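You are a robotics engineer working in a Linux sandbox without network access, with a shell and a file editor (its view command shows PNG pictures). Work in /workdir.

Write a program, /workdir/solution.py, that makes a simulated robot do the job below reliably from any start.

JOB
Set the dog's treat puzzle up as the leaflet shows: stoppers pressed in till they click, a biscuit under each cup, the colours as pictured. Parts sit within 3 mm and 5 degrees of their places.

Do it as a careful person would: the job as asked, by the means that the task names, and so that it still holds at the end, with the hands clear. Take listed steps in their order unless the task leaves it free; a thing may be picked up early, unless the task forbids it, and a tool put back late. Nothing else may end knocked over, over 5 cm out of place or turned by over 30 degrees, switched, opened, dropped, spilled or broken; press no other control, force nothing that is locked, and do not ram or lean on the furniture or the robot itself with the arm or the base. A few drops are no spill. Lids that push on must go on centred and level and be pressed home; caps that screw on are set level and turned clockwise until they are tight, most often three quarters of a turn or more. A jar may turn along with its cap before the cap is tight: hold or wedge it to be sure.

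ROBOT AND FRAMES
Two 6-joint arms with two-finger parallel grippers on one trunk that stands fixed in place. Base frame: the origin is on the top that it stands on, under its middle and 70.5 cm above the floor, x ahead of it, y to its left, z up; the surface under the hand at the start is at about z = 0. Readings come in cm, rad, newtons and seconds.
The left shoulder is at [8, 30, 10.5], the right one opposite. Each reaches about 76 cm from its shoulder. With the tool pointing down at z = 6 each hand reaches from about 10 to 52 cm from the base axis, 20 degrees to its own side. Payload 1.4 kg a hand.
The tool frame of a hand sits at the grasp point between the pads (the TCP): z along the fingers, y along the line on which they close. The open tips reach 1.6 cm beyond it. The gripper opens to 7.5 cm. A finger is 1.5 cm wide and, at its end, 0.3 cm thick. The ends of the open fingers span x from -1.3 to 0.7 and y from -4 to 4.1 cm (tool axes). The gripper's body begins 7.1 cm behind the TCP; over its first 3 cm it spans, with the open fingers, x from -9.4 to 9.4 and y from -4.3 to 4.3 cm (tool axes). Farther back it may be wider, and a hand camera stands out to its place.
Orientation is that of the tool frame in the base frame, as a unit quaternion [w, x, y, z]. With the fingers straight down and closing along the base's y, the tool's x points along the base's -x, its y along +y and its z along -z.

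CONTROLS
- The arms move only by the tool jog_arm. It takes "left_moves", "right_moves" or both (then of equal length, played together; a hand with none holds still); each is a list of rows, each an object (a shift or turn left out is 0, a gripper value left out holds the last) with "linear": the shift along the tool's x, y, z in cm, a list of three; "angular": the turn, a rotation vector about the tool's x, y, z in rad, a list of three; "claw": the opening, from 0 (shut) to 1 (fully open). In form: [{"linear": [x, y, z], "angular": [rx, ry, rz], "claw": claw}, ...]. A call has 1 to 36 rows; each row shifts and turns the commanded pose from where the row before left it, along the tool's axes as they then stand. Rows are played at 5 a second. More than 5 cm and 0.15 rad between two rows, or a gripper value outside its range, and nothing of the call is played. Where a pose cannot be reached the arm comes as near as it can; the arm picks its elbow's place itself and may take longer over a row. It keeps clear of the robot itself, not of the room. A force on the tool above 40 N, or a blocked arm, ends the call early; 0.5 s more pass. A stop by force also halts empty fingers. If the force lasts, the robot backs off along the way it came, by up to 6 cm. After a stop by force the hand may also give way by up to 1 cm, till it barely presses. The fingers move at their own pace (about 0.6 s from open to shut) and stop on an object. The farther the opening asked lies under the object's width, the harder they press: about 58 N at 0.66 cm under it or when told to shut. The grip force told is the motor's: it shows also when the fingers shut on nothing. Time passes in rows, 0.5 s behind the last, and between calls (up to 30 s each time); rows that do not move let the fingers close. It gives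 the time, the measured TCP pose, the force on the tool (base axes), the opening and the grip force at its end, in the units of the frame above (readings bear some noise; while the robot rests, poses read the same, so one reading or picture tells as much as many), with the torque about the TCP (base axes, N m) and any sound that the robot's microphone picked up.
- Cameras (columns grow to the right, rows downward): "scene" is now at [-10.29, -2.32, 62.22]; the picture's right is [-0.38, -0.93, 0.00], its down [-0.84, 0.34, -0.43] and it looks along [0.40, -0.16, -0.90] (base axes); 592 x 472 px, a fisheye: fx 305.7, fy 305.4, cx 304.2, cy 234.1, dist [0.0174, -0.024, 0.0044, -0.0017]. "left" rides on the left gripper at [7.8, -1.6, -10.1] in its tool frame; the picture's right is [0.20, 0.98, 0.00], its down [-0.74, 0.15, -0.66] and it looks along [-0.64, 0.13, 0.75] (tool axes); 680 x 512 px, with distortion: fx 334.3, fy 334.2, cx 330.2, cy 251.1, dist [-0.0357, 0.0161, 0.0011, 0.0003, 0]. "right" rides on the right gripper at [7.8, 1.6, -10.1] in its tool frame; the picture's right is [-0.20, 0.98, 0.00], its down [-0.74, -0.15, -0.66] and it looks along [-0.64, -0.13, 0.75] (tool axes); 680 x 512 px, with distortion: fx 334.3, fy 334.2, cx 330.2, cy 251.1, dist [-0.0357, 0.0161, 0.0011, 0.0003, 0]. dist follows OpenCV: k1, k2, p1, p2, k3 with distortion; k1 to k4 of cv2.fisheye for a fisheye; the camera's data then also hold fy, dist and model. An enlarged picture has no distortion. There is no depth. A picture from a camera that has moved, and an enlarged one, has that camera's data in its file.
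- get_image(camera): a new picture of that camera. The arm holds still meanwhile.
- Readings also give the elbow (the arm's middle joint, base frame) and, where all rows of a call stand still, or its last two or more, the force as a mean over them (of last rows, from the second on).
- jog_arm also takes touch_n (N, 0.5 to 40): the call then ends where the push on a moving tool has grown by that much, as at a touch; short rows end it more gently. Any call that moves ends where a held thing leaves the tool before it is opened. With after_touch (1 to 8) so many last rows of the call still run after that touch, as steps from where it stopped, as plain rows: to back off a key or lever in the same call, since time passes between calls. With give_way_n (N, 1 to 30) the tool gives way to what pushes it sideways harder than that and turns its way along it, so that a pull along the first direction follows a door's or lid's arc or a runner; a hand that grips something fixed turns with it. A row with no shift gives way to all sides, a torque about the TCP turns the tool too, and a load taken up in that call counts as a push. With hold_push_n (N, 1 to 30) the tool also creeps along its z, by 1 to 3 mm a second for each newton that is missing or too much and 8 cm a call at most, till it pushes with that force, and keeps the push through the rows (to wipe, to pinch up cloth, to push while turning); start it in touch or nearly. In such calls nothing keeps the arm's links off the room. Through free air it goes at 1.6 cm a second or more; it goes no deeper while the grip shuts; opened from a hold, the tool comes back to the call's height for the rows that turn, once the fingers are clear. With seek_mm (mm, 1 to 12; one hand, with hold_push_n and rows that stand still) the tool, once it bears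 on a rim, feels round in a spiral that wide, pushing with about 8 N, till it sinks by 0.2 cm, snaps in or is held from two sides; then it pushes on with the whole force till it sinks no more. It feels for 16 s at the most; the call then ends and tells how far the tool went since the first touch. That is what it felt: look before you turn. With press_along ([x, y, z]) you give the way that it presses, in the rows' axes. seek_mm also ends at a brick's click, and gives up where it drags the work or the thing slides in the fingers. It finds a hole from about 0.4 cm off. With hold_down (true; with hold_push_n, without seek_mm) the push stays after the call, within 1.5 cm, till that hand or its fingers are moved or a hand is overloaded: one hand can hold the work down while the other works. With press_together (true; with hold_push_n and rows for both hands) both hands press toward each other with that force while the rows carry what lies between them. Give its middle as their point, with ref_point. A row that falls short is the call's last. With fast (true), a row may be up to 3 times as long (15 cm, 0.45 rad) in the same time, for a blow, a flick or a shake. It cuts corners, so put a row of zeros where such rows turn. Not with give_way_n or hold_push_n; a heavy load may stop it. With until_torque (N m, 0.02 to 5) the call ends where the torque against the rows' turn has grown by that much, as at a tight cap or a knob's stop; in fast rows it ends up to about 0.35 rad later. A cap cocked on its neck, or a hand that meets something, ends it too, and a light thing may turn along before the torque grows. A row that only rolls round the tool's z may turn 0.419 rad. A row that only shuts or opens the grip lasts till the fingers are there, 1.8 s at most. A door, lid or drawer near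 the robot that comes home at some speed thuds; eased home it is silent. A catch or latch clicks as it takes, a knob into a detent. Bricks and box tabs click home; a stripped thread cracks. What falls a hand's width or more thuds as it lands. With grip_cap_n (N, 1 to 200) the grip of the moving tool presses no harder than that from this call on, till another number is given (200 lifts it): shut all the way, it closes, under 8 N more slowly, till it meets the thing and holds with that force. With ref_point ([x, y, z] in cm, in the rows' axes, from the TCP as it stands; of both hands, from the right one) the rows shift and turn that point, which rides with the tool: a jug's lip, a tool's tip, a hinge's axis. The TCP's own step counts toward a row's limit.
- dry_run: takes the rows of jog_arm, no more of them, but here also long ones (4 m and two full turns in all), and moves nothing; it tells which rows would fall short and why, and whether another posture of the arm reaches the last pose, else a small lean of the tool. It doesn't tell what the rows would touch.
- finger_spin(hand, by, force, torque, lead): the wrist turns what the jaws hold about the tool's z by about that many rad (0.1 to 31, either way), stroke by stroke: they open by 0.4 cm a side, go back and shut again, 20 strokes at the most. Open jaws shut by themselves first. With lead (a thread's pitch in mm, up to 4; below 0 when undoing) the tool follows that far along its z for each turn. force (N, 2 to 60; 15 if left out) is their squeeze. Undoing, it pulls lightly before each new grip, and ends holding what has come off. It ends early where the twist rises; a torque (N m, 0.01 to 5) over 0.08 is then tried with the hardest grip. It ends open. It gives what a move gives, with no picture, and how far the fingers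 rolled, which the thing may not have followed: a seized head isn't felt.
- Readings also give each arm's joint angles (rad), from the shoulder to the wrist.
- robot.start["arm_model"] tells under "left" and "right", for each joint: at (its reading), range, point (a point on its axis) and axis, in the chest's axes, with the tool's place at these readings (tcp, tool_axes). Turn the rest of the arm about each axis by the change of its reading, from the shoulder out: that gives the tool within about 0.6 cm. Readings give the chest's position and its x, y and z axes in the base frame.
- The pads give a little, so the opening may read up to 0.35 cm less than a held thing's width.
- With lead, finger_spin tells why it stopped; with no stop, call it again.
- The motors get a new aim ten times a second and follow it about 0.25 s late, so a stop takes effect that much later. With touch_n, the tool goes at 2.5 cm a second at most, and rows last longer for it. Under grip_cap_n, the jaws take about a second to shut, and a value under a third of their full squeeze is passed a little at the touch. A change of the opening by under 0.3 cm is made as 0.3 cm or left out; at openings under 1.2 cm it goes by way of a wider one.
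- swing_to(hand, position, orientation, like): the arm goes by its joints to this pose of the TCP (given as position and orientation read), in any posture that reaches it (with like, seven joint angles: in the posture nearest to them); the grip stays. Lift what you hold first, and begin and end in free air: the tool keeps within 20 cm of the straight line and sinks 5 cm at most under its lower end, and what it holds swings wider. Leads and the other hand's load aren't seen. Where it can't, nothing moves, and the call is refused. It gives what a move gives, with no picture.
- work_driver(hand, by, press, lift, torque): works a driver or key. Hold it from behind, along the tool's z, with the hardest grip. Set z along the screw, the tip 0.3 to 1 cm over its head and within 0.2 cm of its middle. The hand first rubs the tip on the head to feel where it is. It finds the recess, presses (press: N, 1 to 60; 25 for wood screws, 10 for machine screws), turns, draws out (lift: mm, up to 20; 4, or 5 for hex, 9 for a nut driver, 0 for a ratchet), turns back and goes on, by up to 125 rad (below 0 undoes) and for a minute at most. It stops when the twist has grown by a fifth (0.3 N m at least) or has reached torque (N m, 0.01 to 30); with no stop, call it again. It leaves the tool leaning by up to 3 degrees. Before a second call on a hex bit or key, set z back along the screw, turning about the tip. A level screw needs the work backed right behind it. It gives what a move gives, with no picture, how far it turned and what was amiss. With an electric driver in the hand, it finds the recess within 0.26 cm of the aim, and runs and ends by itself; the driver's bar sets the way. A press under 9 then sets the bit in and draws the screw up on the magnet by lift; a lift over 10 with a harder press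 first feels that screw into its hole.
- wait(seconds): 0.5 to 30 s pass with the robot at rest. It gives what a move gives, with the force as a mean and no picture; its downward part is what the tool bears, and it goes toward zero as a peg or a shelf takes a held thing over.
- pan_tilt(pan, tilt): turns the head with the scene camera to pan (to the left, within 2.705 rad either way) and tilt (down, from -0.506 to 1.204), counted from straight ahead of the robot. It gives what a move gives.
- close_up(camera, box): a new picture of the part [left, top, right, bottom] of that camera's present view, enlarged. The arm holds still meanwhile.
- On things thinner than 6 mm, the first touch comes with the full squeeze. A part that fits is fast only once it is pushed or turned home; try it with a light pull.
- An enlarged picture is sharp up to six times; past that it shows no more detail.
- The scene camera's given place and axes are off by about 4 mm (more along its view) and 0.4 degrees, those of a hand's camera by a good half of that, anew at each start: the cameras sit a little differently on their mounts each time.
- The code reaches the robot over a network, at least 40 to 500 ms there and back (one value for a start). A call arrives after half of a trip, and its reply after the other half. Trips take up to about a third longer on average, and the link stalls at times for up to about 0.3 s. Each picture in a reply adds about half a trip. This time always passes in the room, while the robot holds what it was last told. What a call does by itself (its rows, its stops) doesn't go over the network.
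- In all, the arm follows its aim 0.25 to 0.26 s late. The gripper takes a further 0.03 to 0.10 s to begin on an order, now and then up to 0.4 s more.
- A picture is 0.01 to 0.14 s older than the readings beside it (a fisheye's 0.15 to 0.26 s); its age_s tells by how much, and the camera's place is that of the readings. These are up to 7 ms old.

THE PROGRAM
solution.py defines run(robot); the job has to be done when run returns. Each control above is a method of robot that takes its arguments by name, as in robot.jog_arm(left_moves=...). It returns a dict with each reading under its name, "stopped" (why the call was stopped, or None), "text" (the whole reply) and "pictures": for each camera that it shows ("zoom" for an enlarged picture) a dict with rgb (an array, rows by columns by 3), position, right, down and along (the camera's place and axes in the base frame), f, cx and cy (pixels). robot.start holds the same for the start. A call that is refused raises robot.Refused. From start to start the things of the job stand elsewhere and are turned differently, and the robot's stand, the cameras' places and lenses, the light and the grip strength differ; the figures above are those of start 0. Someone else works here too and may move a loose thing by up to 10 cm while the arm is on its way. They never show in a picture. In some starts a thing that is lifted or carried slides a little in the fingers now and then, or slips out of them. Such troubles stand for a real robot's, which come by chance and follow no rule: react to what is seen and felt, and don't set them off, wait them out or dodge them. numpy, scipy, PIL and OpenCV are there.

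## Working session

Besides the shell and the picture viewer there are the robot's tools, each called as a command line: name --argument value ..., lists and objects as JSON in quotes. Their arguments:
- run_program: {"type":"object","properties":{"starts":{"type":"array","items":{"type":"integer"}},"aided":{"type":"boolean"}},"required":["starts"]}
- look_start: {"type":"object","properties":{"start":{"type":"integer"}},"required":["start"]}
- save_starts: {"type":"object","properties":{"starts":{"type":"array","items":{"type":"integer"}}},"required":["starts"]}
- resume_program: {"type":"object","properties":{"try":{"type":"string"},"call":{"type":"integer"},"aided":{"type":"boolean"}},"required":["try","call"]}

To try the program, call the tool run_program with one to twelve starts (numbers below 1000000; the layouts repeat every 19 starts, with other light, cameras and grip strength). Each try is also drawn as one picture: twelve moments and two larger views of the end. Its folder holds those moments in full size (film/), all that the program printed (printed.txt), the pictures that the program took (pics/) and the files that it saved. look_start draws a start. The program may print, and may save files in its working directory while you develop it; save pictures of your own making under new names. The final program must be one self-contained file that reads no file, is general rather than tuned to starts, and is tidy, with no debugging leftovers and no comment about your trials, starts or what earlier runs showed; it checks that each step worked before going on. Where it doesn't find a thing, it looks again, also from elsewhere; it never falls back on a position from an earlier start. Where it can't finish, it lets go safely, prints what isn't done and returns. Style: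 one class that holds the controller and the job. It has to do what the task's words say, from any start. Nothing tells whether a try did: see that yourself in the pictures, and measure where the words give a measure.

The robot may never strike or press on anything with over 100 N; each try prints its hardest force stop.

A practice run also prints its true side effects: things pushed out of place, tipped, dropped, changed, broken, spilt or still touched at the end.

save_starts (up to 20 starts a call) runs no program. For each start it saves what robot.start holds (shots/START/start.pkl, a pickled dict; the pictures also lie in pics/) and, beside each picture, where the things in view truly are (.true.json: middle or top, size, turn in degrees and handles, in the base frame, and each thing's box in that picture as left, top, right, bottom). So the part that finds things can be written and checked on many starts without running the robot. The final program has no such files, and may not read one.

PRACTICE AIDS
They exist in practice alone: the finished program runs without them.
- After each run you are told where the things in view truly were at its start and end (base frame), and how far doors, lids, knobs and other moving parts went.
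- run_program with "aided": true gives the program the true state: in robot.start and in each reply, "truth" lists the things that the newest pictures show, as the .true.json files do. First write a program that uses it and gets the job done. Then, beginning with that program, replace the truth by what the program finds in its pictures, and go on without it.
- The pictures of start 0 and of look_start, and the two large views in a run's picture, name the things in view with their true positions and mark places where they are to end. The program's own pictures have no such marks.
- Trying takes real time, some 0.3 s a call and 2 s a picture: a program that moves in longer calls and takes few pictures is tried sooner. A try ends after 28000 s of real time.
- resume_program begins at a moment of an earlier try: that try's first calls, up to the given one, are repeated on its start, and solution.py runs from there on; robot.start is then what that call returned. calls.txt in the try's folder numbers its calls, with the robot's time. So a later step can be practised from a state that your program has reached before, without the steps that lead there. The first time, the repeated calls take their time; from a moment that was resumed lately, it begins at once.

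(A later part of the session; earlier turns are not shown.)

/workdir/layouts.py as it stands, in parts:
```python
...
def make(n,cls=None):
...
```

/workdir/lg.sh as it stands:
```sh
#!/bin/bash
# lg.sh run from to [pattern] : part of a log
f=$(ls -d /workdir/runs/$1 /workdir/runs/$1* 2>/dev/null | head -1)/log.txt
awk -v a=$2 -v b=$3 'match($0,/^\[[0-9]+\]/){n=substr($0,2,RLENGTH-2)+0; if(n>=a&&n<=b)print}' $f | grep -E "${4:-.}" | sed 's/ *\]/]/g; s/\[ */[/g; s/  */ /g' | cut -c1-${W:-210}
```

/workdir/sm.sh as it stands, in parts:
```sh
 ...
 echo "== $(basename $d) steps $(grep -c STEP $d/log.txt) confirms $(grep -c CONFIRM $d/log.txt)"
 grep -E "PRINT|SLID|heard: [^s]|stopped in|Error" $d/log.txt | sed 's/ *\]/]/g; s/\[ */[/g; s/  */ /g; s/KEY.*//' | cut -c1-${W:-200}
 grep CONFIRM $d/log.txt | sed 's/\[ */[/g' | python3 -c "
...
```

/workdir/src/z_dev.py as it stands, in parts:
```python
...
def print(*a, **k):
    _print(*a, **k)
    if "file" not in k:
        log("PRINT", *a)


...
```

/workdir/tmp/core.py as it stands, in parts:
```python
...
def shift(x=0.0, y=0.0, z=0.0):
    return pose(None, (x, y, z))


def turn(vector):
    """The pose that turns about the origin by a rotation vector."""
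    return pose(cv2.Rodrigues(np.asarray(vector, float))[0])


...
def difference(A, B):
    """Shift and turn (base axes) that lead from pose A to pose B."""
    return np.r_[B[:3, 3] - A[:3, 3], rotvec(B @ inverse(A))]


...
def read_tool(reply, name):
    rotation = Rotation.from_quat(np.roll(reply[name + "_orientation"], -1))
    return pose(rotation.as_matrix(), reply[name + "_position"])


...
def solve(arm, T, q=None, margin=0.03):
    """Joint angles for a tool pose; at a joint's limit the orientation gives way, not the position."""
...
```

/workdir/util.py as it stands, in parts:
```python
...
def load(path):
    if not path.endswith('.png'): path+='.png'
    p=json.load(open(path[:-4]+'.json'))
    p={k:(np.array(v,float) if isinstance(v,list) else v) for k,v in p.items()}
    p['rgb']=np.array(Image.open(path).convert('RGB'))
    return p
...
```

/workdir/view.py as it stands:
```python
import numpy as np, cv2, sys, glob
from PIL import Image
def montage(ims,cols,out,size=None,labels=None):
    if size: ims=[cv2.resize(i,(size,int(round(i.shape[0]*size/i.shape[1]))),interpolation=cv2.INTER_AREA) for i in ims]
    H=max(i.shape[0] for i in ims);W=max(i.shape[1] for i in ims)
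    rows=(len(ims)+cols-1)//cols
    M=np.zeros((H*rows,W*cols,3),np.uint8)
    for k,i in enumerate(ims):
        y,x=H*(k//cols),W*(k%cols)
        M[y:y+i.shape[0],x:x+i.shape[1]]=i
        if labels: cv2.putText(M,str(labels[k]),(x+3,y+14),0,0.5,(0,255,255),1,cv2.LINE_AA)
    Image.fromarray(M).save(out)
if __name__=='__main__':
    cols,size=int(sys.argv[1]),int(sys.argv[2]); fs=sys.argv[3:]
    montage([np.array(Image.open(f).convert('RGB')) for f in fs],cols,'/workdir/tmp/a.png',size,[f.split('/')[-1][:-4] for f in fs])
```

```bash
cd /workdir && cat tmp/raw.py | head -30; cat scene.py; cat refit.py; python3 tmp/raw.py 2 680 046_start17:206 046_start17:213 046_start17:178 046_start13:400
```

```text
import sys; sys.path.insert(0,'/workdir')
from refit import *
from view import montage
ims=[];ns=[]
for a in sys.argv[3:]:
    r,n=a.split(':'); R=Run(r); n=max(k for k in R.files if k<=int(n)); ims.append(np.array(Image.open(R.files[n]).convert('RGB'))); ns.append(f'{r[-7:]}:{n}')
montage(ims,int(sys.argv[1]),'/workdir/tmp/a.png',int(sys.argv[2]),ns)
"""The job's state at a picture of a logged run."""
from layouts import *
def job_at(R,n):
    """state known at the last step begun before call n (or at the first step)"""
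    S=pickle.load(open(R.dir+'/states.pkl','rb')); c=max([k for k in S if k<n] or [min(S)]); s=S[c]
    num=int(R.dir.split('start')[-1]); j=make(num%19); true=j.loose; D=s['board']@C.inverse(j.board.T)
    j.trays=[(k,C.level((*(D@T)[:2,3],0),C.heading(D@T))) for k,T in j.trays]
    j.true=[NS(kind=i.kind,T=D@i.T) for i in true]
    j.board=NS(kind=C.BOARD,T=s['board']); j.leaflet=NS(kind=C.LEAFLET,T=s['leaflet'])
    j.steps=[(C.KINDS[k],seat) for k,seat in s['steps']]
    j.loose=[NS(kind=C.KINDS[l[0]],T=l[1],fallen=False) for l in s['loose']]
    idx=[p[0] if isinstance(p,tuple) else p for p in s['placed']]
    j.placed=[NS(kind=j.steps[i][0],seat=j.steps[i][1],hangs=j.steps[i][1]) for i in idx]
    for arm,a in zip(j.arms,s['arms']): vars(arm).update(a)
    j.head_mount=s['head']; j.call=c; j.calls=sorted(S)
    return j
def view_at(R,n):
    f=R.at(n)
    if f: return R.setup(f[0])[0]
    v=R.view(n); S=pickle.load(open(R.dir+'/states.pkl','rb'))
    if 'zoom' in R.files[n]: v.T=v.T@S[min(S)]['head']; return v
"""Offline access to the fits of a run."""
import sys,glob,pickle,json,numpy as np
from PIL import Image
sys.path.insert(0,'/workdir/tmp')
import core as C
np.set_printoptions(precision=2, suppress=True, linewidth=200)
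KINDS={k.name:k for k in C.KIT+[C.BOARD,C.LEAFLET]+[C.TRAY]}
def D6(d): return np.r_[d[:3],np.degrees(d[3:])]
class Run:
    def __init__(s,name):
        s.dir=sorted(glob.glob(f'/workdir/runs/{name}') or glob.glob(f'/workdir/runs/{name}*'))[-1]
        s.fits,s.draw,s.pics=pickle.load(open(s.dir+'/fits.pkl','rb'))[:3]
        s.files=dict(zip(s.pics,sorted((f for f in glob.glob(s.dir+'/pics/*.png') if '/000_' not in f),key=lambda f:int(f.split('/')[-1].split('_')[0]))))
    def view(s,n,T=None):
        f=s.files[n]; p=json.load(open(f[:-4]+'.json')); p['rgb']=np.array(Image.open(f).convert('RGB'))
        v=C.make_view(p); v.side=1 if 'left' in f else -1; v.rgb=p['rgb']
        if T is not None: v.T=T
        return v
    def at(s,n,part=None):
        return [f for f in s.fits if f['views'][0][0]==n and (part is None or f['part']==part)]
    def setup(s,f,widen=0):
        n,T,h=f['views'][0]; v=s.view(n,T)
        v.hiders=[(C.gripper(abs(g)+widen,None),Tt) for g,Tt in h]
        return v,[(KINDS[k],T) for k,T in f['others'] if k in KINDS]
```

View /workdir/tmp/a.png

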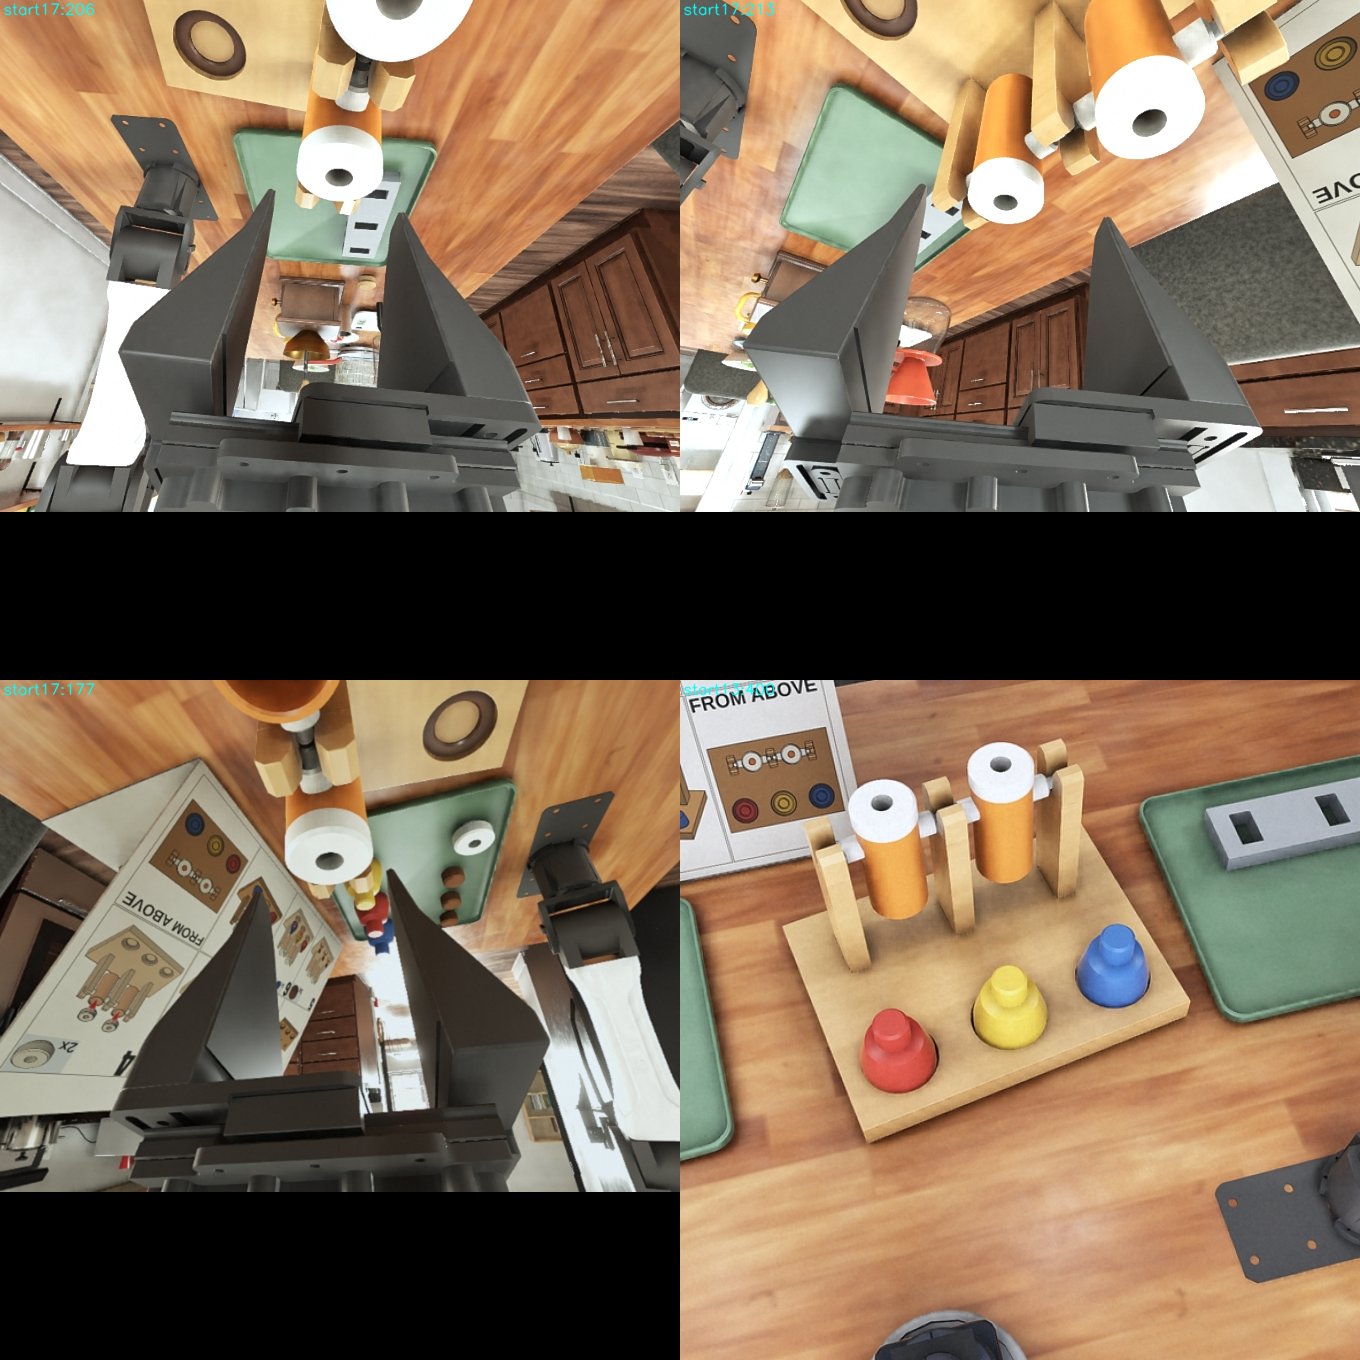

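```bash
cd /workdir && W=230 ./lg.sh 046_start17 312 506 "jog|PRINT|PLAN|STEP|RECOVER|SET DOWN|KNOWN|SURVEY" | cut -c1-210 | head -120
```

```text
[312] jog right 4 {} t 741.5 P [26.3, -7.38, 16.29] F [-0.1, -0.8, 22.8] gap 4.18 45.9
[313] jog right 4 {} t 742.9 P [26.28, -7.45, 16.25] F [-0.6, -0.7, 25.2] gap 4.18 45.6
[314] jog right 16 {} t 746.7 P [26.61, -7.3, 17.11] F [-0.7, -0.6, -1.4] gap 4.18 46.0
[315] jog right 2 {} t 747.8 P [26.53, -7.35, 18.94] F [-0.7, -0.3, -1.6] gap 4.18 45.4
[315] PRINT Setback: the stopper does not go in
[315] RECOVER
[315] SET DOWN stopper
[316] jog right 23 {} t 753.3 P [41.02, -6.14, 10.12] F [-1.3, -2.5, 19.6] gap 4.18 45.2
[316] PRINT Setback: the right arm was stopped on its way
[316] RECOVER
[316] SET DOWN stopper
[317] jog right 26 {} t 759.7 P [38.93, -8.26, 2.4] F [-1.1, 0.7, 2.5] gap 4.18 45.8
[317] PRINT Setback: the right arm was stopped on its way
[317] RECOVER
[317] SET DOWN stopper
[318] jog right 30 {} t 764.3 P [41.59, -6.71, 20.01] F [-1.4, -1.1, -2.6] gap 4.18 45.5 right hand out of reach, approached as far as the arm can: row 18 (row 18: joint 4 at its end (1 is at the shoulder); sho
[319] jog right 15 {} t 765.2 P [41.88, -6.34, 20.59] F [2.3, 1.9, 1.0] gap 4.18 45.5 right hand out of reach, approached as far as the arm can: row 1 (row 1: joint 4 at its end (1 is at the shoulder); short by
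[320] jog right 15 {} t 768.9 P [39.17, -7.5, 5.24] F [2.6, 0.6, 0.3] gap 4.18 46.3
[322] jog right 2 {'touch_n': 10} t 771.4 P [40.81, -6.84, 4.07] F [-2.5, -1.3, -0.8] gap 4.18 45.5
[323] jog right 3 {'touch_n': 6} t 772.6 P [41.18, -6.48, 2.91] F [-0.3, 0.5, -0.2] gap 4.18 45.6
[324] jog right 3 {} t 774.0 P [41.18, -6.47, 2.88] F [0.3, 0.4, 0.9] gap 5.28 0.0
[325] jog right 3 {} t 775.4 P [41.19, -6.43, 2.87] F [-0.2, 0.2, 0.4] gap 6.77 0.1
[326] jog right 3 {} t 776.6 P [41.25, -7.58, 6.2] F [-1.1, 0.6, -0.7] gap 6.77 0.0
[326] SET DOWN at (np.float64(41.0), np.float64(-7.0))
[327] jog right 36 {} t 784.3 P [43.12, -54.22, 31.75] F [-1.1, 1.0, -1.7] gap 6.77 0.0 right hand out of reach, approached as far as the arm can: row 34 (row 34: joint 4 at its end (1 is at the shoulder); shor
[328] jog right 26 {} t 789.1 P [-2.45, -71.49, 31.65] F [0.9, -0.4, 1.4] gap 6.77 0.2 right hand out of reach, approached as far as the arm can: row 20 (row 20: joint 4 at its end (1 is at the shoulder); short
[329] jog right 10 {} t 791.7 P [-5.75, -72.26, 27.99] F [-0.6, 0.1, 0.2] gap 6.77 0.1
[330] jog right 36 {} t 796.8 P [30.43, -65.39, 31.93] F [-0.8, 1.7, -1.4] gap 6.77 0.0 right hand out of reach, approached as far as the arm can: row 20 (row 20: joint 4 at its end (1 is at the shoulder); shor
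[331] jog right 32 {} t 803.9 P [37.86, -6.43, 25.7] F [1.2, 1.3, 1.3] gap 7.46 0.0
[333] jog right 36 {} t 810.2 P [38.05, -6.24, 26.25] F [-2.9, -1.3, -2.6] gap 7.46 0.0 right hand out of reach, approached as far as the arm can: row 1 (row 1: joint 4 at its end (1 is at the shoulder); short 
[334] jog right 36 {} t 811.4 P [37.91, -6.27, 27.3] F [-0.1, 0.0, -0.4] gap 7.46 0.1 right hand out of reach, approached as far as the arm can: row 2 (row 2: joint 4 at its end (1 is at the shoulder); short by
[335] jog right 36 {} t 815.9 P [47.67, -30.78, 31.83] F [-0.2, -0.4, -0.9] gap 7.46 0.0 right hand out of reach, approached as far as the arm can: row 18 (row 18: joint 4 at its end (1 is at the shoulder); sho
[335] PRINT Setback: the right arm was stopped on its way
[335] RECOVER
[336] jog right 3 {} t 817.1 P [47.66, -30.81, 31.84] F [0.9, -0.4, -0.2] gap 7.46 0.1
[337] jog right 36 {} t 821.8 P [25.86, -67.47, 32.03] F [1.6, -1.4, 1.8] gap 7.46 0.0 right hand out of reach, approached as far as the arm can: row 19 (row 19: joint 4 at its end (1 is at the shoulder); short
[338] jog right 17 {} t 825.8 P [-5.74, -71.63, 28.24] F [-0.1, 0.1, -1.3] gap 7.46 0.0
[339] jog right 36 {} t 833.9 P [42.52, -15.41, 30.94] F [-1.3, -1.1, -2.0] gap 7.46 0.0
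[340] jog right 13 {} t 837.0 P [38.33, -7.75, 25.01] F [1.7, 1.6, 1.7] gap 7.46 0.1
[342] jog right 36 {} t 851.1 P [6.91, -73.24, 32.45] F [1.3, -0.1, 0.6] gap 7.46 0.0
[343] jog right 12 {} t 851.9 P [5.49, -73.18, 32.02] F [-0.2, 0.3, 0.5] gap 7.46 0.1 right hand out of reach, approached as far as the arm can: row 1 (row 1: joint 4 at its end (1 is at the shoulder); short by
[344] jog right 11 {} t 854.7 P [-5.61, -72.46, 27.84] F [-0.2, -1.1, 0.5] gap 7.46 0.1
[348] PRINT Setback: a bottle is no longer in its place
[354] SURVEY 84s {'stopper': 1} [(True, array([24.65, 27.85]), -2), (False, array([26.28, -35.08]), 1)]
[355] jog right 32 {} t 909.0 P [25.24, -40.9, 21.73] F [0.9, -1.1, 0.4] gap 7.46 0.0
[357] jog right 13 {} t 919.3 P [20.55, -51.94, 27.48] F [0.5, -0.2, -1.0] gap 7.46 0.0
[359] jog right 31 {} t 932.2 P [33.04, -12.82, 21.71] F [1.1, 0.8, -0.3] gap 7.46 0.1
[361] jog right 36 {} t 945.2 P [11.95, -71.44, 31.36] F [1.0, 2.2, -1.9] gap 7.46 0.1
[362] jog right 14 {} t 948.6 P [-5.32, -72.54, 27.72] F [-0.7, -2.4, 1.4] gap 7.46 0.1
[363] jog left 36 {} t 956.5 P [24.96, 26.75, 21.07] F [1.1, 1.3, -0.3] gap 7.46 0.1
[364] jog left 2 {} t 957.5 P [24.93, 26.68, 21.07] F [-0.4, 0.1, 0.1] gap 7.46 0.1
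[365] KNOWN missing {} trays [(array([24.65, 27.85]), -2), (array([26.28, -35.08]), 1)]
[365] KNOWN bottle [45.93 -16.98 2.1] axis [0.19 0.98 -0.01]
[365] KNOWN stopper [46.48 -12.26 1.4] axis [0.19 0.98 -0.01]
[365] STEP bottle [5. -4.15 13.15] tries 6
[365] PLAN DETOUR bottle [46.39 -14.61 2.06] right yaw 79 lean 6 0.8s
[366] jog left 36 {} t 972.4 P [-4.32, 71.38, 27.95] F [0.1, -1.8, -0.4] gap 7.46 0.1
[367] jog left 2 {} t 973.4 P [-4.32, 71.38, 27.95] F [-0.1, -1.0, 0.2] gap 7.46 0.0
[368] jog right 36 {} t 981.6 P [48.32, -26.28, 33.62] F [-1.7, -0.6, -3.3] gap 6.17 0.2
[369] jog right 22 {} t 986.6 P [45.75, -18.05, 8.58] F [0.9, 0.5, -0.1] gap 6.17 0.1
[371] jog right 2 {} t 989.9 P [46.34, -18.15, 8.68] F [-2.7, -1.4, -0.9] gap 6.17 0.0
[372] jog right 3 {'touch_n': 12} t 992.0 P [45.58, -18.8, 4.56] F [1.6, 0.2, 0.2] gap 6.17 0.0
[374] jog right 1 {'touch_n': 10} t 993.5 P [45.57, -18.76, 3.27] F [3.7, 0.9, 0.7] gap 6.17 0.0
[375] jog right 3 {'grip_cap_n': 25} t 995.7 P [45.56, -18.84, 3.15] F [1.5, 0.8, -0.8] gap 4.13 23.4
[376] jog right 3 {} t 996.9 P [45.55, -18.75, 5.89] F [-1.4, -0.9, -0.5] gap 4.13 23.1
[377] RECOVER
[377] SET DOWN bottle
[378] jog right 19 {} t 1008.7 P [37.11, -11.2, 12.47] F [1.0, 1.1, 0.4] gap 4.13 23.6
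[380] jog right 6 {'touch_n': 10} t 1020.5 P [36.5, -10.88, 4.55] F [-0.1, 0.2, -0.6] gap 4.13 23.5
[381] jog right 3 {'touch_n': 6} t 1021.7 P [36.96, -11.05, 3.33] F [1.8, 0.7, -0.5] gap 4.13 23.7
[382] jog right 3 {} t 1023.1 P [36.86, -11.11, 3.2] F [-0.9, -0.4, 0.7] gap 5.23 0.0
[383] jog right 3 {} t 1024.5 P [36.94, -11.1, 3.2] F [0.4, 0.6, -0.4] gap 6.72 0.2
[384] jog right 3 {} t 1025.7 P [37.25, -11.07, 6.85] F [-1.1, -0.5, -1.3] gap 6.72 0.0
[384] SET DOWN at (np.float64(39.10488320176778), np.float64(-7.858193960590411))
[385] jog right 36 {} t 1033.8 P [34.68, -60.44, 31.91] F [2.1, -0.8, 1.1] gap 6.72 0.0
[386] jog right 22 {} t 1038.8 P [-5.66, -72.63, 28.54] F [-0.8, -2.1, 0.9] gap 6.72 0.1
[387] jog right 36 {} t 1045.7 P [46.22, -32.14, 31.97] F [1.8, -0.6, 1.6] gap 7.49 0.1 right hand out of reach, approached as far as the arm can: row 30 (row 30: joint 4 at its end (1 is at the shoulder); shor
[388] jog right 16 {} t 1049.5 P [34.06, -8.56, 21.34] F [2.1, 0.2, -0.2] gap 7.49 0.1
[390] jog right 36 {} t 1079.7 P [14.79, -71.33, 31.13] F [-0.2, 2.0, -2.6] gap 7.49 0.1
[391] jog right 15 {} t 1083.3 P [-5.32, -72.42, 28.24] F [-0.4, -1.2, 1.4] gap 7.49 0.0
[401] SURVEY 22s {'stopper': 1} [(True, array([24.65, 27.85]), -2), (False, array([26.28, -35.08]), 1)]
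[402] jog right 32 {} t 1120.3 P [25.45, -40.93, 22.06] F [1.1, -0.8, 0.9] gap 7.49 0.1
[403] KNOWN missing {} trays [(array([24.65, 27.85]), -2), (array([26.28, -35.08]), 1)]
[403] KNOWN bottle [38.58 -9.85 2.23] axis [0.48 0.87 -0.01]
[403] KNOWN stopper [15.28 -64.87 2.86] axis [1. 0. -0.03]
[403] STEP bottle [5. -4.15 13.15] tries 7
[403] PLAN DETOUR bottle [39.74 -7.74 2.21] right yaw 61 lean 0 0.9s
[404] jog right 30 {} t 1135.1 P [38.51, -8.72, 8.91] F [3.3, 0.4, 1.3] gap 6.36 0.0
[406] jog right 1 {} t 1138.5 P [38.46, -9.39, 9.08] F [1.2, 0.8, 0.2] gap 6.36 0.1
[407] jog right 3 {'touch_n': 12} t 1140.7 P [38.43, -9.35, 5.41] F [1.0, 1.0, 0.0] gap 6.36 0.0
[409] jog right 2 {'touch_n': 10} t 1142.7 P [38.36, -9.07, 3.09] F [-2.1, -1.3, 0.2] gap 6.36 0.1
[410] jog right 1 {'touch_n': 10} t 1143.5 P [38.48, -8.94, 3.11] F [0.7, 0.7, 0.0] gap 6.36 0.0
[411] jog right 3 {'grip_cap_n': 25} t 1145.7 P [38.49, -9.04, 3.1] F [0.4, -0.2, 0.4] gap 4.18 20.9
[412] jog right 4 {} t 1147.1 P [38.6, -9.09, 5.43] F [-1.2, -1.6, -0.5] gap 4.18 20.4
[413] RECOVER
[413] SET DOWN bottle
[414] jog right 7 {} t 1156.5 P [37.83, -9.15, 9.91] F [0.3, 0.8, -0.5] gap 4.15 23.6
[416] jog right 4 {'touch_n': 10} t 1166.5 P [37.77, -9.1, 4.99] F [1.3, -0.4, 0.2] gap 4.15 23.9
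[417] jog right 4 {'touch_n': 6} t 1167.9 P [37.8, -9.11, 3.22] F [-0.1, -0.1, -0.6] gap 4.15 23.8
[418] jog right 3 {} t 1169.3 P [37.71, -9.19, 3.12] F [-1.0, 0.0, -1.5] gap 5.16 0.2
[419] jog right 3 {} t 1170.7 P [37.72, -9.18, 3.13] F [-0.9, 0.0, -0.2] gap 6.67 0.0
[420] jog right 3 {} t 1172.0 P [37.61, -9.07, 6.62] F [-2.2, -1.5, -0.7] gap 6.67 0.0
[420] SET DOWN at (np.float64(39.07207325507572), np.float64(-7.84158416060497))
[421] jog right 36 {} t 1180.2 P [34.68, -60.07, 30.86] F [1.9, -0.7, 0.9] gap 6.67 0.1
[422] jog right 22 {} t 1185.1 P [-5.72, -72.82, 28.23] F [0.2, -2.5, 2.3] gap 6.67 0.2
[423] jog right 36 {} t 1193.2 P [41.67, -15.34, 31.87] F [1.2, 0.1, 1.9] gap 7.46 0.1
[424] jog right 14 {} t 1196.8 P [36.28, -8.67, 22.11] F [-3.0, -1.0, -1.4] gap 7.46 0.1
[426] jog right 36 {} t 1227.5 P [12.34, -72.19, 30.75] F [0.2, 1.1, -2.1] gap 7.46 0.1
[427] jog right 14 {} t 1230.9 P [-5.15, -72.56, 27.99] F [-0.5, -2.9, 1.4] gap 7.46 0.1
[437] SURVEY 19s {'stopper': 1} [(True, array([24.65, 27.85]), -2), (False, array([26.28, -35.08]), 1)]
[438] jog right 32 {} t 1264.7 P [25.48, -40.7, 21.63] F [1.9, -0.7, 1.7] gap 7.46 0.1
[440] jog right 13 {} t 1274.9 P [20.06, -51.86, 27.59] F [0.0, -0.1, -1.0] gap 7.46 0.1
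[442] jog right 31 {} t 1286.3 P [33.22, -12.98, 21.87] F [0.3, -0.7, 0.6] gap 7.46 0.0
[444] jog right 36 {} t 1296.8 P [9.98, -72.1, 31.82] F [-0.2, -2.1, 1.5] gap 7.46 0.0
[445] jog right 13 {} t 1300.0 P [-5.27, -72.55, 28.28] F [0.5, 1.9, -2.9] gap 7.46 0.0
[446] jog left 36 {} t 1307.9 P [24.84, 26.61, 21.26] F [1.7, -0.3, 0.8] gap 7.46 0.0
[447] jog left 2 {} t 1308.9 P [24.84, 26.61, 21.26] F [1.6, 0.1, 0.9] gap 7.46 0.0
[448] KNOWN missing {} trays [(array([24.65, 27.85]), -2), (array([26.28, -35.08]), 1)]
[448] KNOWN bottle [38.23 -9.77 2.16] axis [0.45 0.89 -0.01]
[448] KNOWN stopper [40.08 -5.54 1.43] axis [0.45 0.89 0.01]
```

```bash
cd /workdir && for s in 12 8 13 17; do echo "== $s"; grep "out of reach" runs/046_start$s/log.txt | sed 's/hand out of reach, approached as far as the arm can://; s/(1 is at the shoulder)//g; s/F \[[^]]*\]//' | cut -c1-220 | head -12; done; cat ed.py; cat layouts.py; cat tmp/p1.py
```

```text
== 12
== 8
[219] jog left 36 {} t 611.3 P [29.14, -14.02, 22.26]  gap 2.85 3.1 left  row 34 (row 34: the arm can't take that pose from this posture; short by 0.9 cm and 0.017 rad)
== 13
[351] jog left 36 {} t 772.9 P [24.2, -15.94, 20.47]  gap 3.23 0.0 left  row 5 (row 5: the arm can't take that pose from this posture; short by 2.1 cm and 0.052 rad)
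== 17
[215] jog left 22 {} t 578.0 P [6.43, 72.24, 31.33]  gap 7.46 0.0 left  row 10 (row 10: joint 4 at its end ; short by 1.1 cm and 0.035 rad)
[318] jog right 30 {} t 764.3 P [41.59, -6.71, 20.01]  gap 4.18 45.5 right  row 18 (row 18: joint 4 at its end ; short by 0.5 cm and 0.07 rad)
[319] jog right 15 {} t 765.2 P [41.88, -6.34, 20.59]  gap 4.18 45.5 right  row 1 (row 1: joint 4 at its end ; short by 1.0 cm and 0.017 rad)
[327] jog right 36 {} t 784.3 P [43.12, -54.22, 31.75]  gap 6.77 0.0 right  row 34 (row 34: joint 4 at its end ; short by 1.1 cm and 0.035 rad)
[328] jog right 26 {} t 789.1 P [-2.45, -71.49, 31.65]  gap 6.77 0.2 right  row 20 (row 20: joint 4 at its end ; short by 2.0 cm and 0.07 rad)
[330] jog right 36 {} t 796.8 P [30.43, -65.39, 31.93]  gap 6.77 0.0 right  row 20 (row 20: joint 4 at its end ; short by 1.0 cm and 0.017 rad)
[333] jog right 36 {} t 810.2 P [38.05, -6.24, 26.25]  gap 7.46 0.0 right  row 1 (row 1: joint 4 at its end ; short by 1.1 cm and 0.017 rad)
[334] jog right 36 {} t 811.4 P [37.91, -6.27, 27.3]  gap 7.46 0.1 right  row 2 (row 2: joint 4 at its end ; short by 1.8 cm and 0.052 rad)
[335] jog right 36 {} t 815.9 P [47.67, -30.78, 31.83]  gap 7.46 0.0 right  row 18 (row 18: joint 4 at its end ; short by 2.3 cm and 0.052 rad)
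[337] jog right 36 {} t 821.8 P [25.86, -67.47, 32.03]  gap 7.46 0.0 right  row 19 (row 19: joint 4 at its end ; short by 1.0 cm and 0.017 rad)
[343] jog right 12 {} t 851.9 P [5.49, -73.18, 32.02]  gap 7.46 0.1 right  row 1 (row 1: joint 4 at its end ; short by 1.4 cm and 0.035 rad)
[387] jog right 36 {} t 1045.7 P [46.22, -32.14, 31.97]  gap 7.49 0.1 right  row 30 (row 30: joint 4 at its end ; short by 1.1 cm and 0.035 rad)
def sub(f,*pairs):
    f='/workdir/'+f; s=open(f).read()
    for a,b in pairs:
        assert a in s,(f,a)
        s=s.replace(a,b)
    open(f,'w').write(s)
def cut(f,a,b,new):
    f='/workdir/'+f; s=open(f).read(); i=s.index(a); j=s.index(b,i+1) if b else len(s)
    open(f,'w').write(s[:i]+new+s[j:])
"""True layouts of the 19 starts, and a job object set up with them."""
import sys,glob,json,pickle; sys.path.insert(0,'/workdir')
from refit import *
from types import SimpleNamespace as NS
def truth(n):
    out=[]
    for f in glob.glob(f'/workdir/shots/{n}/pics/*.true.json'):
        for t in json.load(open(f))['things']:
            if not any(t['name']==o['name'] and t['centre']==o['centre'] for o in out): out.append(t)
    return out
def frame(t): return C.level((*t['centre'][:2],0),t['yaw']+90)
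def make(n,cls=None):
    S=pickle.load(open(f'/workdir/shots/{n}/start.pkl','rb'))
    job=(cls or C.TreatPuzzle)(NS(start=S)); T=truth(n); by=lambda s:[t for t in T if t['name']==s]
    job.board=NS(kind=C.BOARD,T=frame(by('puzzle board')[0]))
    lf=by('treat puzzle leaflet'); job.leaflet=NS(kind=C.LEAFLET,T=frame(lf[0])@C.shift(-9.5,0,0)) if lf else None
    ut=by('upright tray'); tt=by('treat tray')
    if ut: U=frame(ut[0])
    else: U=frame(max(by('puzzle upright'),key=lambda t:t['centre'][1]))@C.shift(-5.2,-7.5,0)
    L=[]
    for y in 7.5,0,-7.5: L.append((C.UPRIGHT,U@C.shift(5.2,y,0.5)))
    for y in 6.2,-6.2: L.append((C.BOTTLE,U@C.shift(-4.8,y,7.06)))
    for s,k in ('dog biscuit',[C.BISCUIT]*3),('hiding cup',[C.CUPS[0],C.CUPS[1],C.CUPS[2]]),('bottle stopper',[C.STOPPER]*2):
        for t,kk in zip(by(s),k): L.append((kk,C.level((*t['centre'][:2],0.4))))
    job.loose=[NS(kind=k,T=T,fallen=False) for k,T in L]
    job.trays=[(C.RIM_WITH_RACK,U)]+([(C.RIM,frame(tt[0]))] if tt else [])
    return job
if __name__=='__main__':
    for n in range(19):
        T=truth(n); j=make(n)
        print(n,len(j.loose),j.board.T[:2,3],round(C.heading(j.board.T)),[(t['name'][:7],t['centre'][:2],t['yaw']+90) for t in T if 'tray' in t['name'] or 'leaf' in t['name']])
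import sys,time; sys.path.insert(0,'/workdir')
from layouts import *
for n in map(int,sys.argv[1:]):
    j=make(n)
    steps=[(C.UPRIGHT,s) for s in C.MORTISES]+[(C.BOTTLE,s) for s in C.CRADLES]+[(C.STOPPER,s@C.MOUTH) for s in C.CRADLES]+[(C.BISCUIT,s) for s in C.HOLLOWS[::-1]]+list(zip(C.CUPS,C.WELLS))[::-1]
    o=[]
    for kind,seat in steps:
        items=[i for i in j.loose if i.kind is kind]
        if not items: o.append('-'); j.placed.append(NS(kind=kind,seat=seat)); continue
        it=min(items,key=lambda i:C.distance(i.T,j.board.T@seat))
        try:
            arm,g=j.plan(it,seat)
            T=it.T@g.T
            hand=C.gripper(g.width+.8,arm.side)
            c,tw=j.best_turn(arm,kind,j.board.T@seat,g,0.8,kind.hover,j.things(it,j.board))
            P=j.board.T@seat@tw@g.T
            r1=C.clearance([(C.gripper(g.width+2,arm.side),T)],j.things(it)+C.ROBOT); r2=C.clearance([(hand,P)],j.things(it,j.board)+C.ROBOT)
            q=C.solve(arm,P); m=np.minimum(q-arm.limits[0],arm.limits[1]-q); q1=C.solve(arm,T); m1=np.minimum(q1-arm.limits[0],arm.limits[1]-q1)
            o.append('%s%s l%.0f y%.0f/%.0f r%.1f/%.1f m%.2f/%.2f'%(kind.name[:2],arm.name[0].upper(),180-C.tilt(T),C.wrap(C.heading(T)+180),C.wrap(C.heading(P)+180),r1,r2,m1.min(),m.min()))
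        except RuntimeError as e: o.append(kind.name[:2]+' FAIL')
        j.forget(it); j.placed.append(NS(kind=kind,seat=seat))
    print(n,'\n   '.join(' | '.join(x) for x in (o[:5],o[5:10],o[10:])),flush=True)
```

```bash
cd /workdir && cat > tmp/t13.py <<'E'
import sys; sys.path.insert(0,'/workdir')
from layouts import *
R=pickle.load(open('/workdir/runs/046_start17/replies.pkl','rb')); j=make(17)
print(j.arms[1].limits)
prev=None
for n,name,kw,r in R:
    if name=='jog_arm' and n in (215,318,319,327,328,329,330,331,333,334,335,337,338,339,343,387,385,386,390):
        h='left' if 'left_moves' in kw else 'right'; arm=j.arms[h=='right']
        T=C.read_tool(prev,h); q=np.array(prev[h+'_joint angles'])[arm.moving]; qs=[q]
        for row in kw[h+'_moves']:
            T=T@C.shift(*row.get('linear',(0,0,0)))@C.turn(row.get('angular',(0,0,0))); q=C.solve(arm,T,q,-0.3); qs.append(q)
        qs=np.array(qs)
        print(n,len(qs)-1,'plan q4 start %.3f max %.3f end %.3f'%(qs[0,3],qs[:,3].max(),qs[-1,3]),'reached',r[h+'_joint angles'],C.difference(T,C.read_tool(r,h))[:3])
    if 'left_position' in r: prev=r
E
python3 tmp/t13.py
```

```text
[[-2.58 -1.54  0.03 -1.54  0.03 -2.06]
 [ 3.02  2.06  3.05  1.54  3.11  2.06]]
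215 22 plan q4 start 1.491 max 1.493 end 1.325 reached [-1.557, 0.496, 0.0, 0.449, 1.532, 1.583, 0.0] [10.8   0.97  3.51]
318 30 plan q4 start 0.648 max 1.506 end 0.958 reached [0.579, 0.529, 0.0, 0.836, 1.475, 1.374, -0.846] [ 0.55 -0.25 14.65]
319 15 plan q4 start 1.475 max 1.506 end 0.958 reached [0.583, 0.534, 0.0, 0.81, 1.473, 1.375, -0.843] [ 0.84  0.12 15.23]
327 36 plan q4 start 0.993 max 1.506 end 1.506 reached [-0.59, 0.504, 0.0, 0.459, 1.468, 1.407, -0.52] [6.82 5.7  0.84]
328 26 plan q4 start 1.468 max 1.506 end 1.313 reached [-1.761, 0.499, 0.0, 0.431, 1.534, 1.578, -0.08] [3.18 0.85 3.52]
329 10 plan q4 start 1.534 max 1.534 end 1.313 reached [-1.85, 0.401, 0.0, 0.777, 1.306, 1.555, 0.019] [-0.12  0.08 -0.14]
330 36 plan q4 start 1.306 max 1.506 end 1.506 reached [-0.976, 0.494, 0.0, 0.445, 1.497, 1.559, 0.037] [-11.95 -50.17   0.97]
331 32 plan q4 start 1.497 max 1.506 end 1.506 reached [0.614, 0.403, 0.0, 0.798, 1.487, 1.539, 0.08] [-0.04  1.33  1.04]
333 36 plan q4 start 1.487 max 1.499 end 1.496 reached [0.616, 0.407, 0.0, 0.773, 1.487, 1.539, 0.082] [29.32 67.08 -4.86]
334 36 plan q4 start 1.487 max 1.506 end 1.506 reached [0.618, 0.391, 0.0, 0.757, 1.487, 1.539, 0.082] [29.2  67.03 -3.9 ]
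335 36 plan q4 start 1.487 max 1.506 end 1.506 reached [-0.033, 0.417, 0.0, 0.567, 1.468, 1.545, 0.045] [41.58 42.69  0.63]
337 36 plan q4 start 1.468 max 1.506 end 1.313 reached [-1.079, 0.48, 0.0, 0.457, 1.508, 1.58, -0.021] [31.49  4.87  3.9 ]
338 17 plan q4 start 1.508 max 1.508 end 1.313 reached [-1.843, 0.419, 0.0, 0.726, 1.363, 1.578, 0.007] [-0.11  0.71  0.11]
339 36 plan q4 start 1.363 max 1.506 end 1.506 reached [0.377, 0.344, 0.0, 0.689, 1.485, 1.578, 0.049] [ 0.19 -0.15 -0.01]
343 12 plan q4 start 1.527 max 1.571 end 1.314 reached [-1.585, 0.539, 0.0, 0.356, 1.539, 1.573, 0.017] [10.75 -0.78  2.48]
385 36 plan q4 start 1.269 max 1.506 end 1.506 reached [-0.791, 0.438, 0.0, 0.529, 1.491, 1.578, -0.202] [ 0.86 -0.55  0.89]
386 22 plan q4 start 1.491 max 1.498 end 1.270 reached [-1.847, 0.428, 0.0, 0.717, 1.328, 1.553, 0.017] [-1.12  0.79  0.28]
387 36 plan q4 start 1.328 max 1.504 end 1.504 reached [-0.066, 0.372, 0.0, 0.621, 1.48, 1.555, 0.052] [  5.63 -16.55   1.07]
390 36 plan q4 start 1.438 max 1.502 end 1.495 reached [-1.374, 0.48, 0.0, 0.485, 1.513, 1.548, 0.035] [ 0.39  0.22 -0.11]
```

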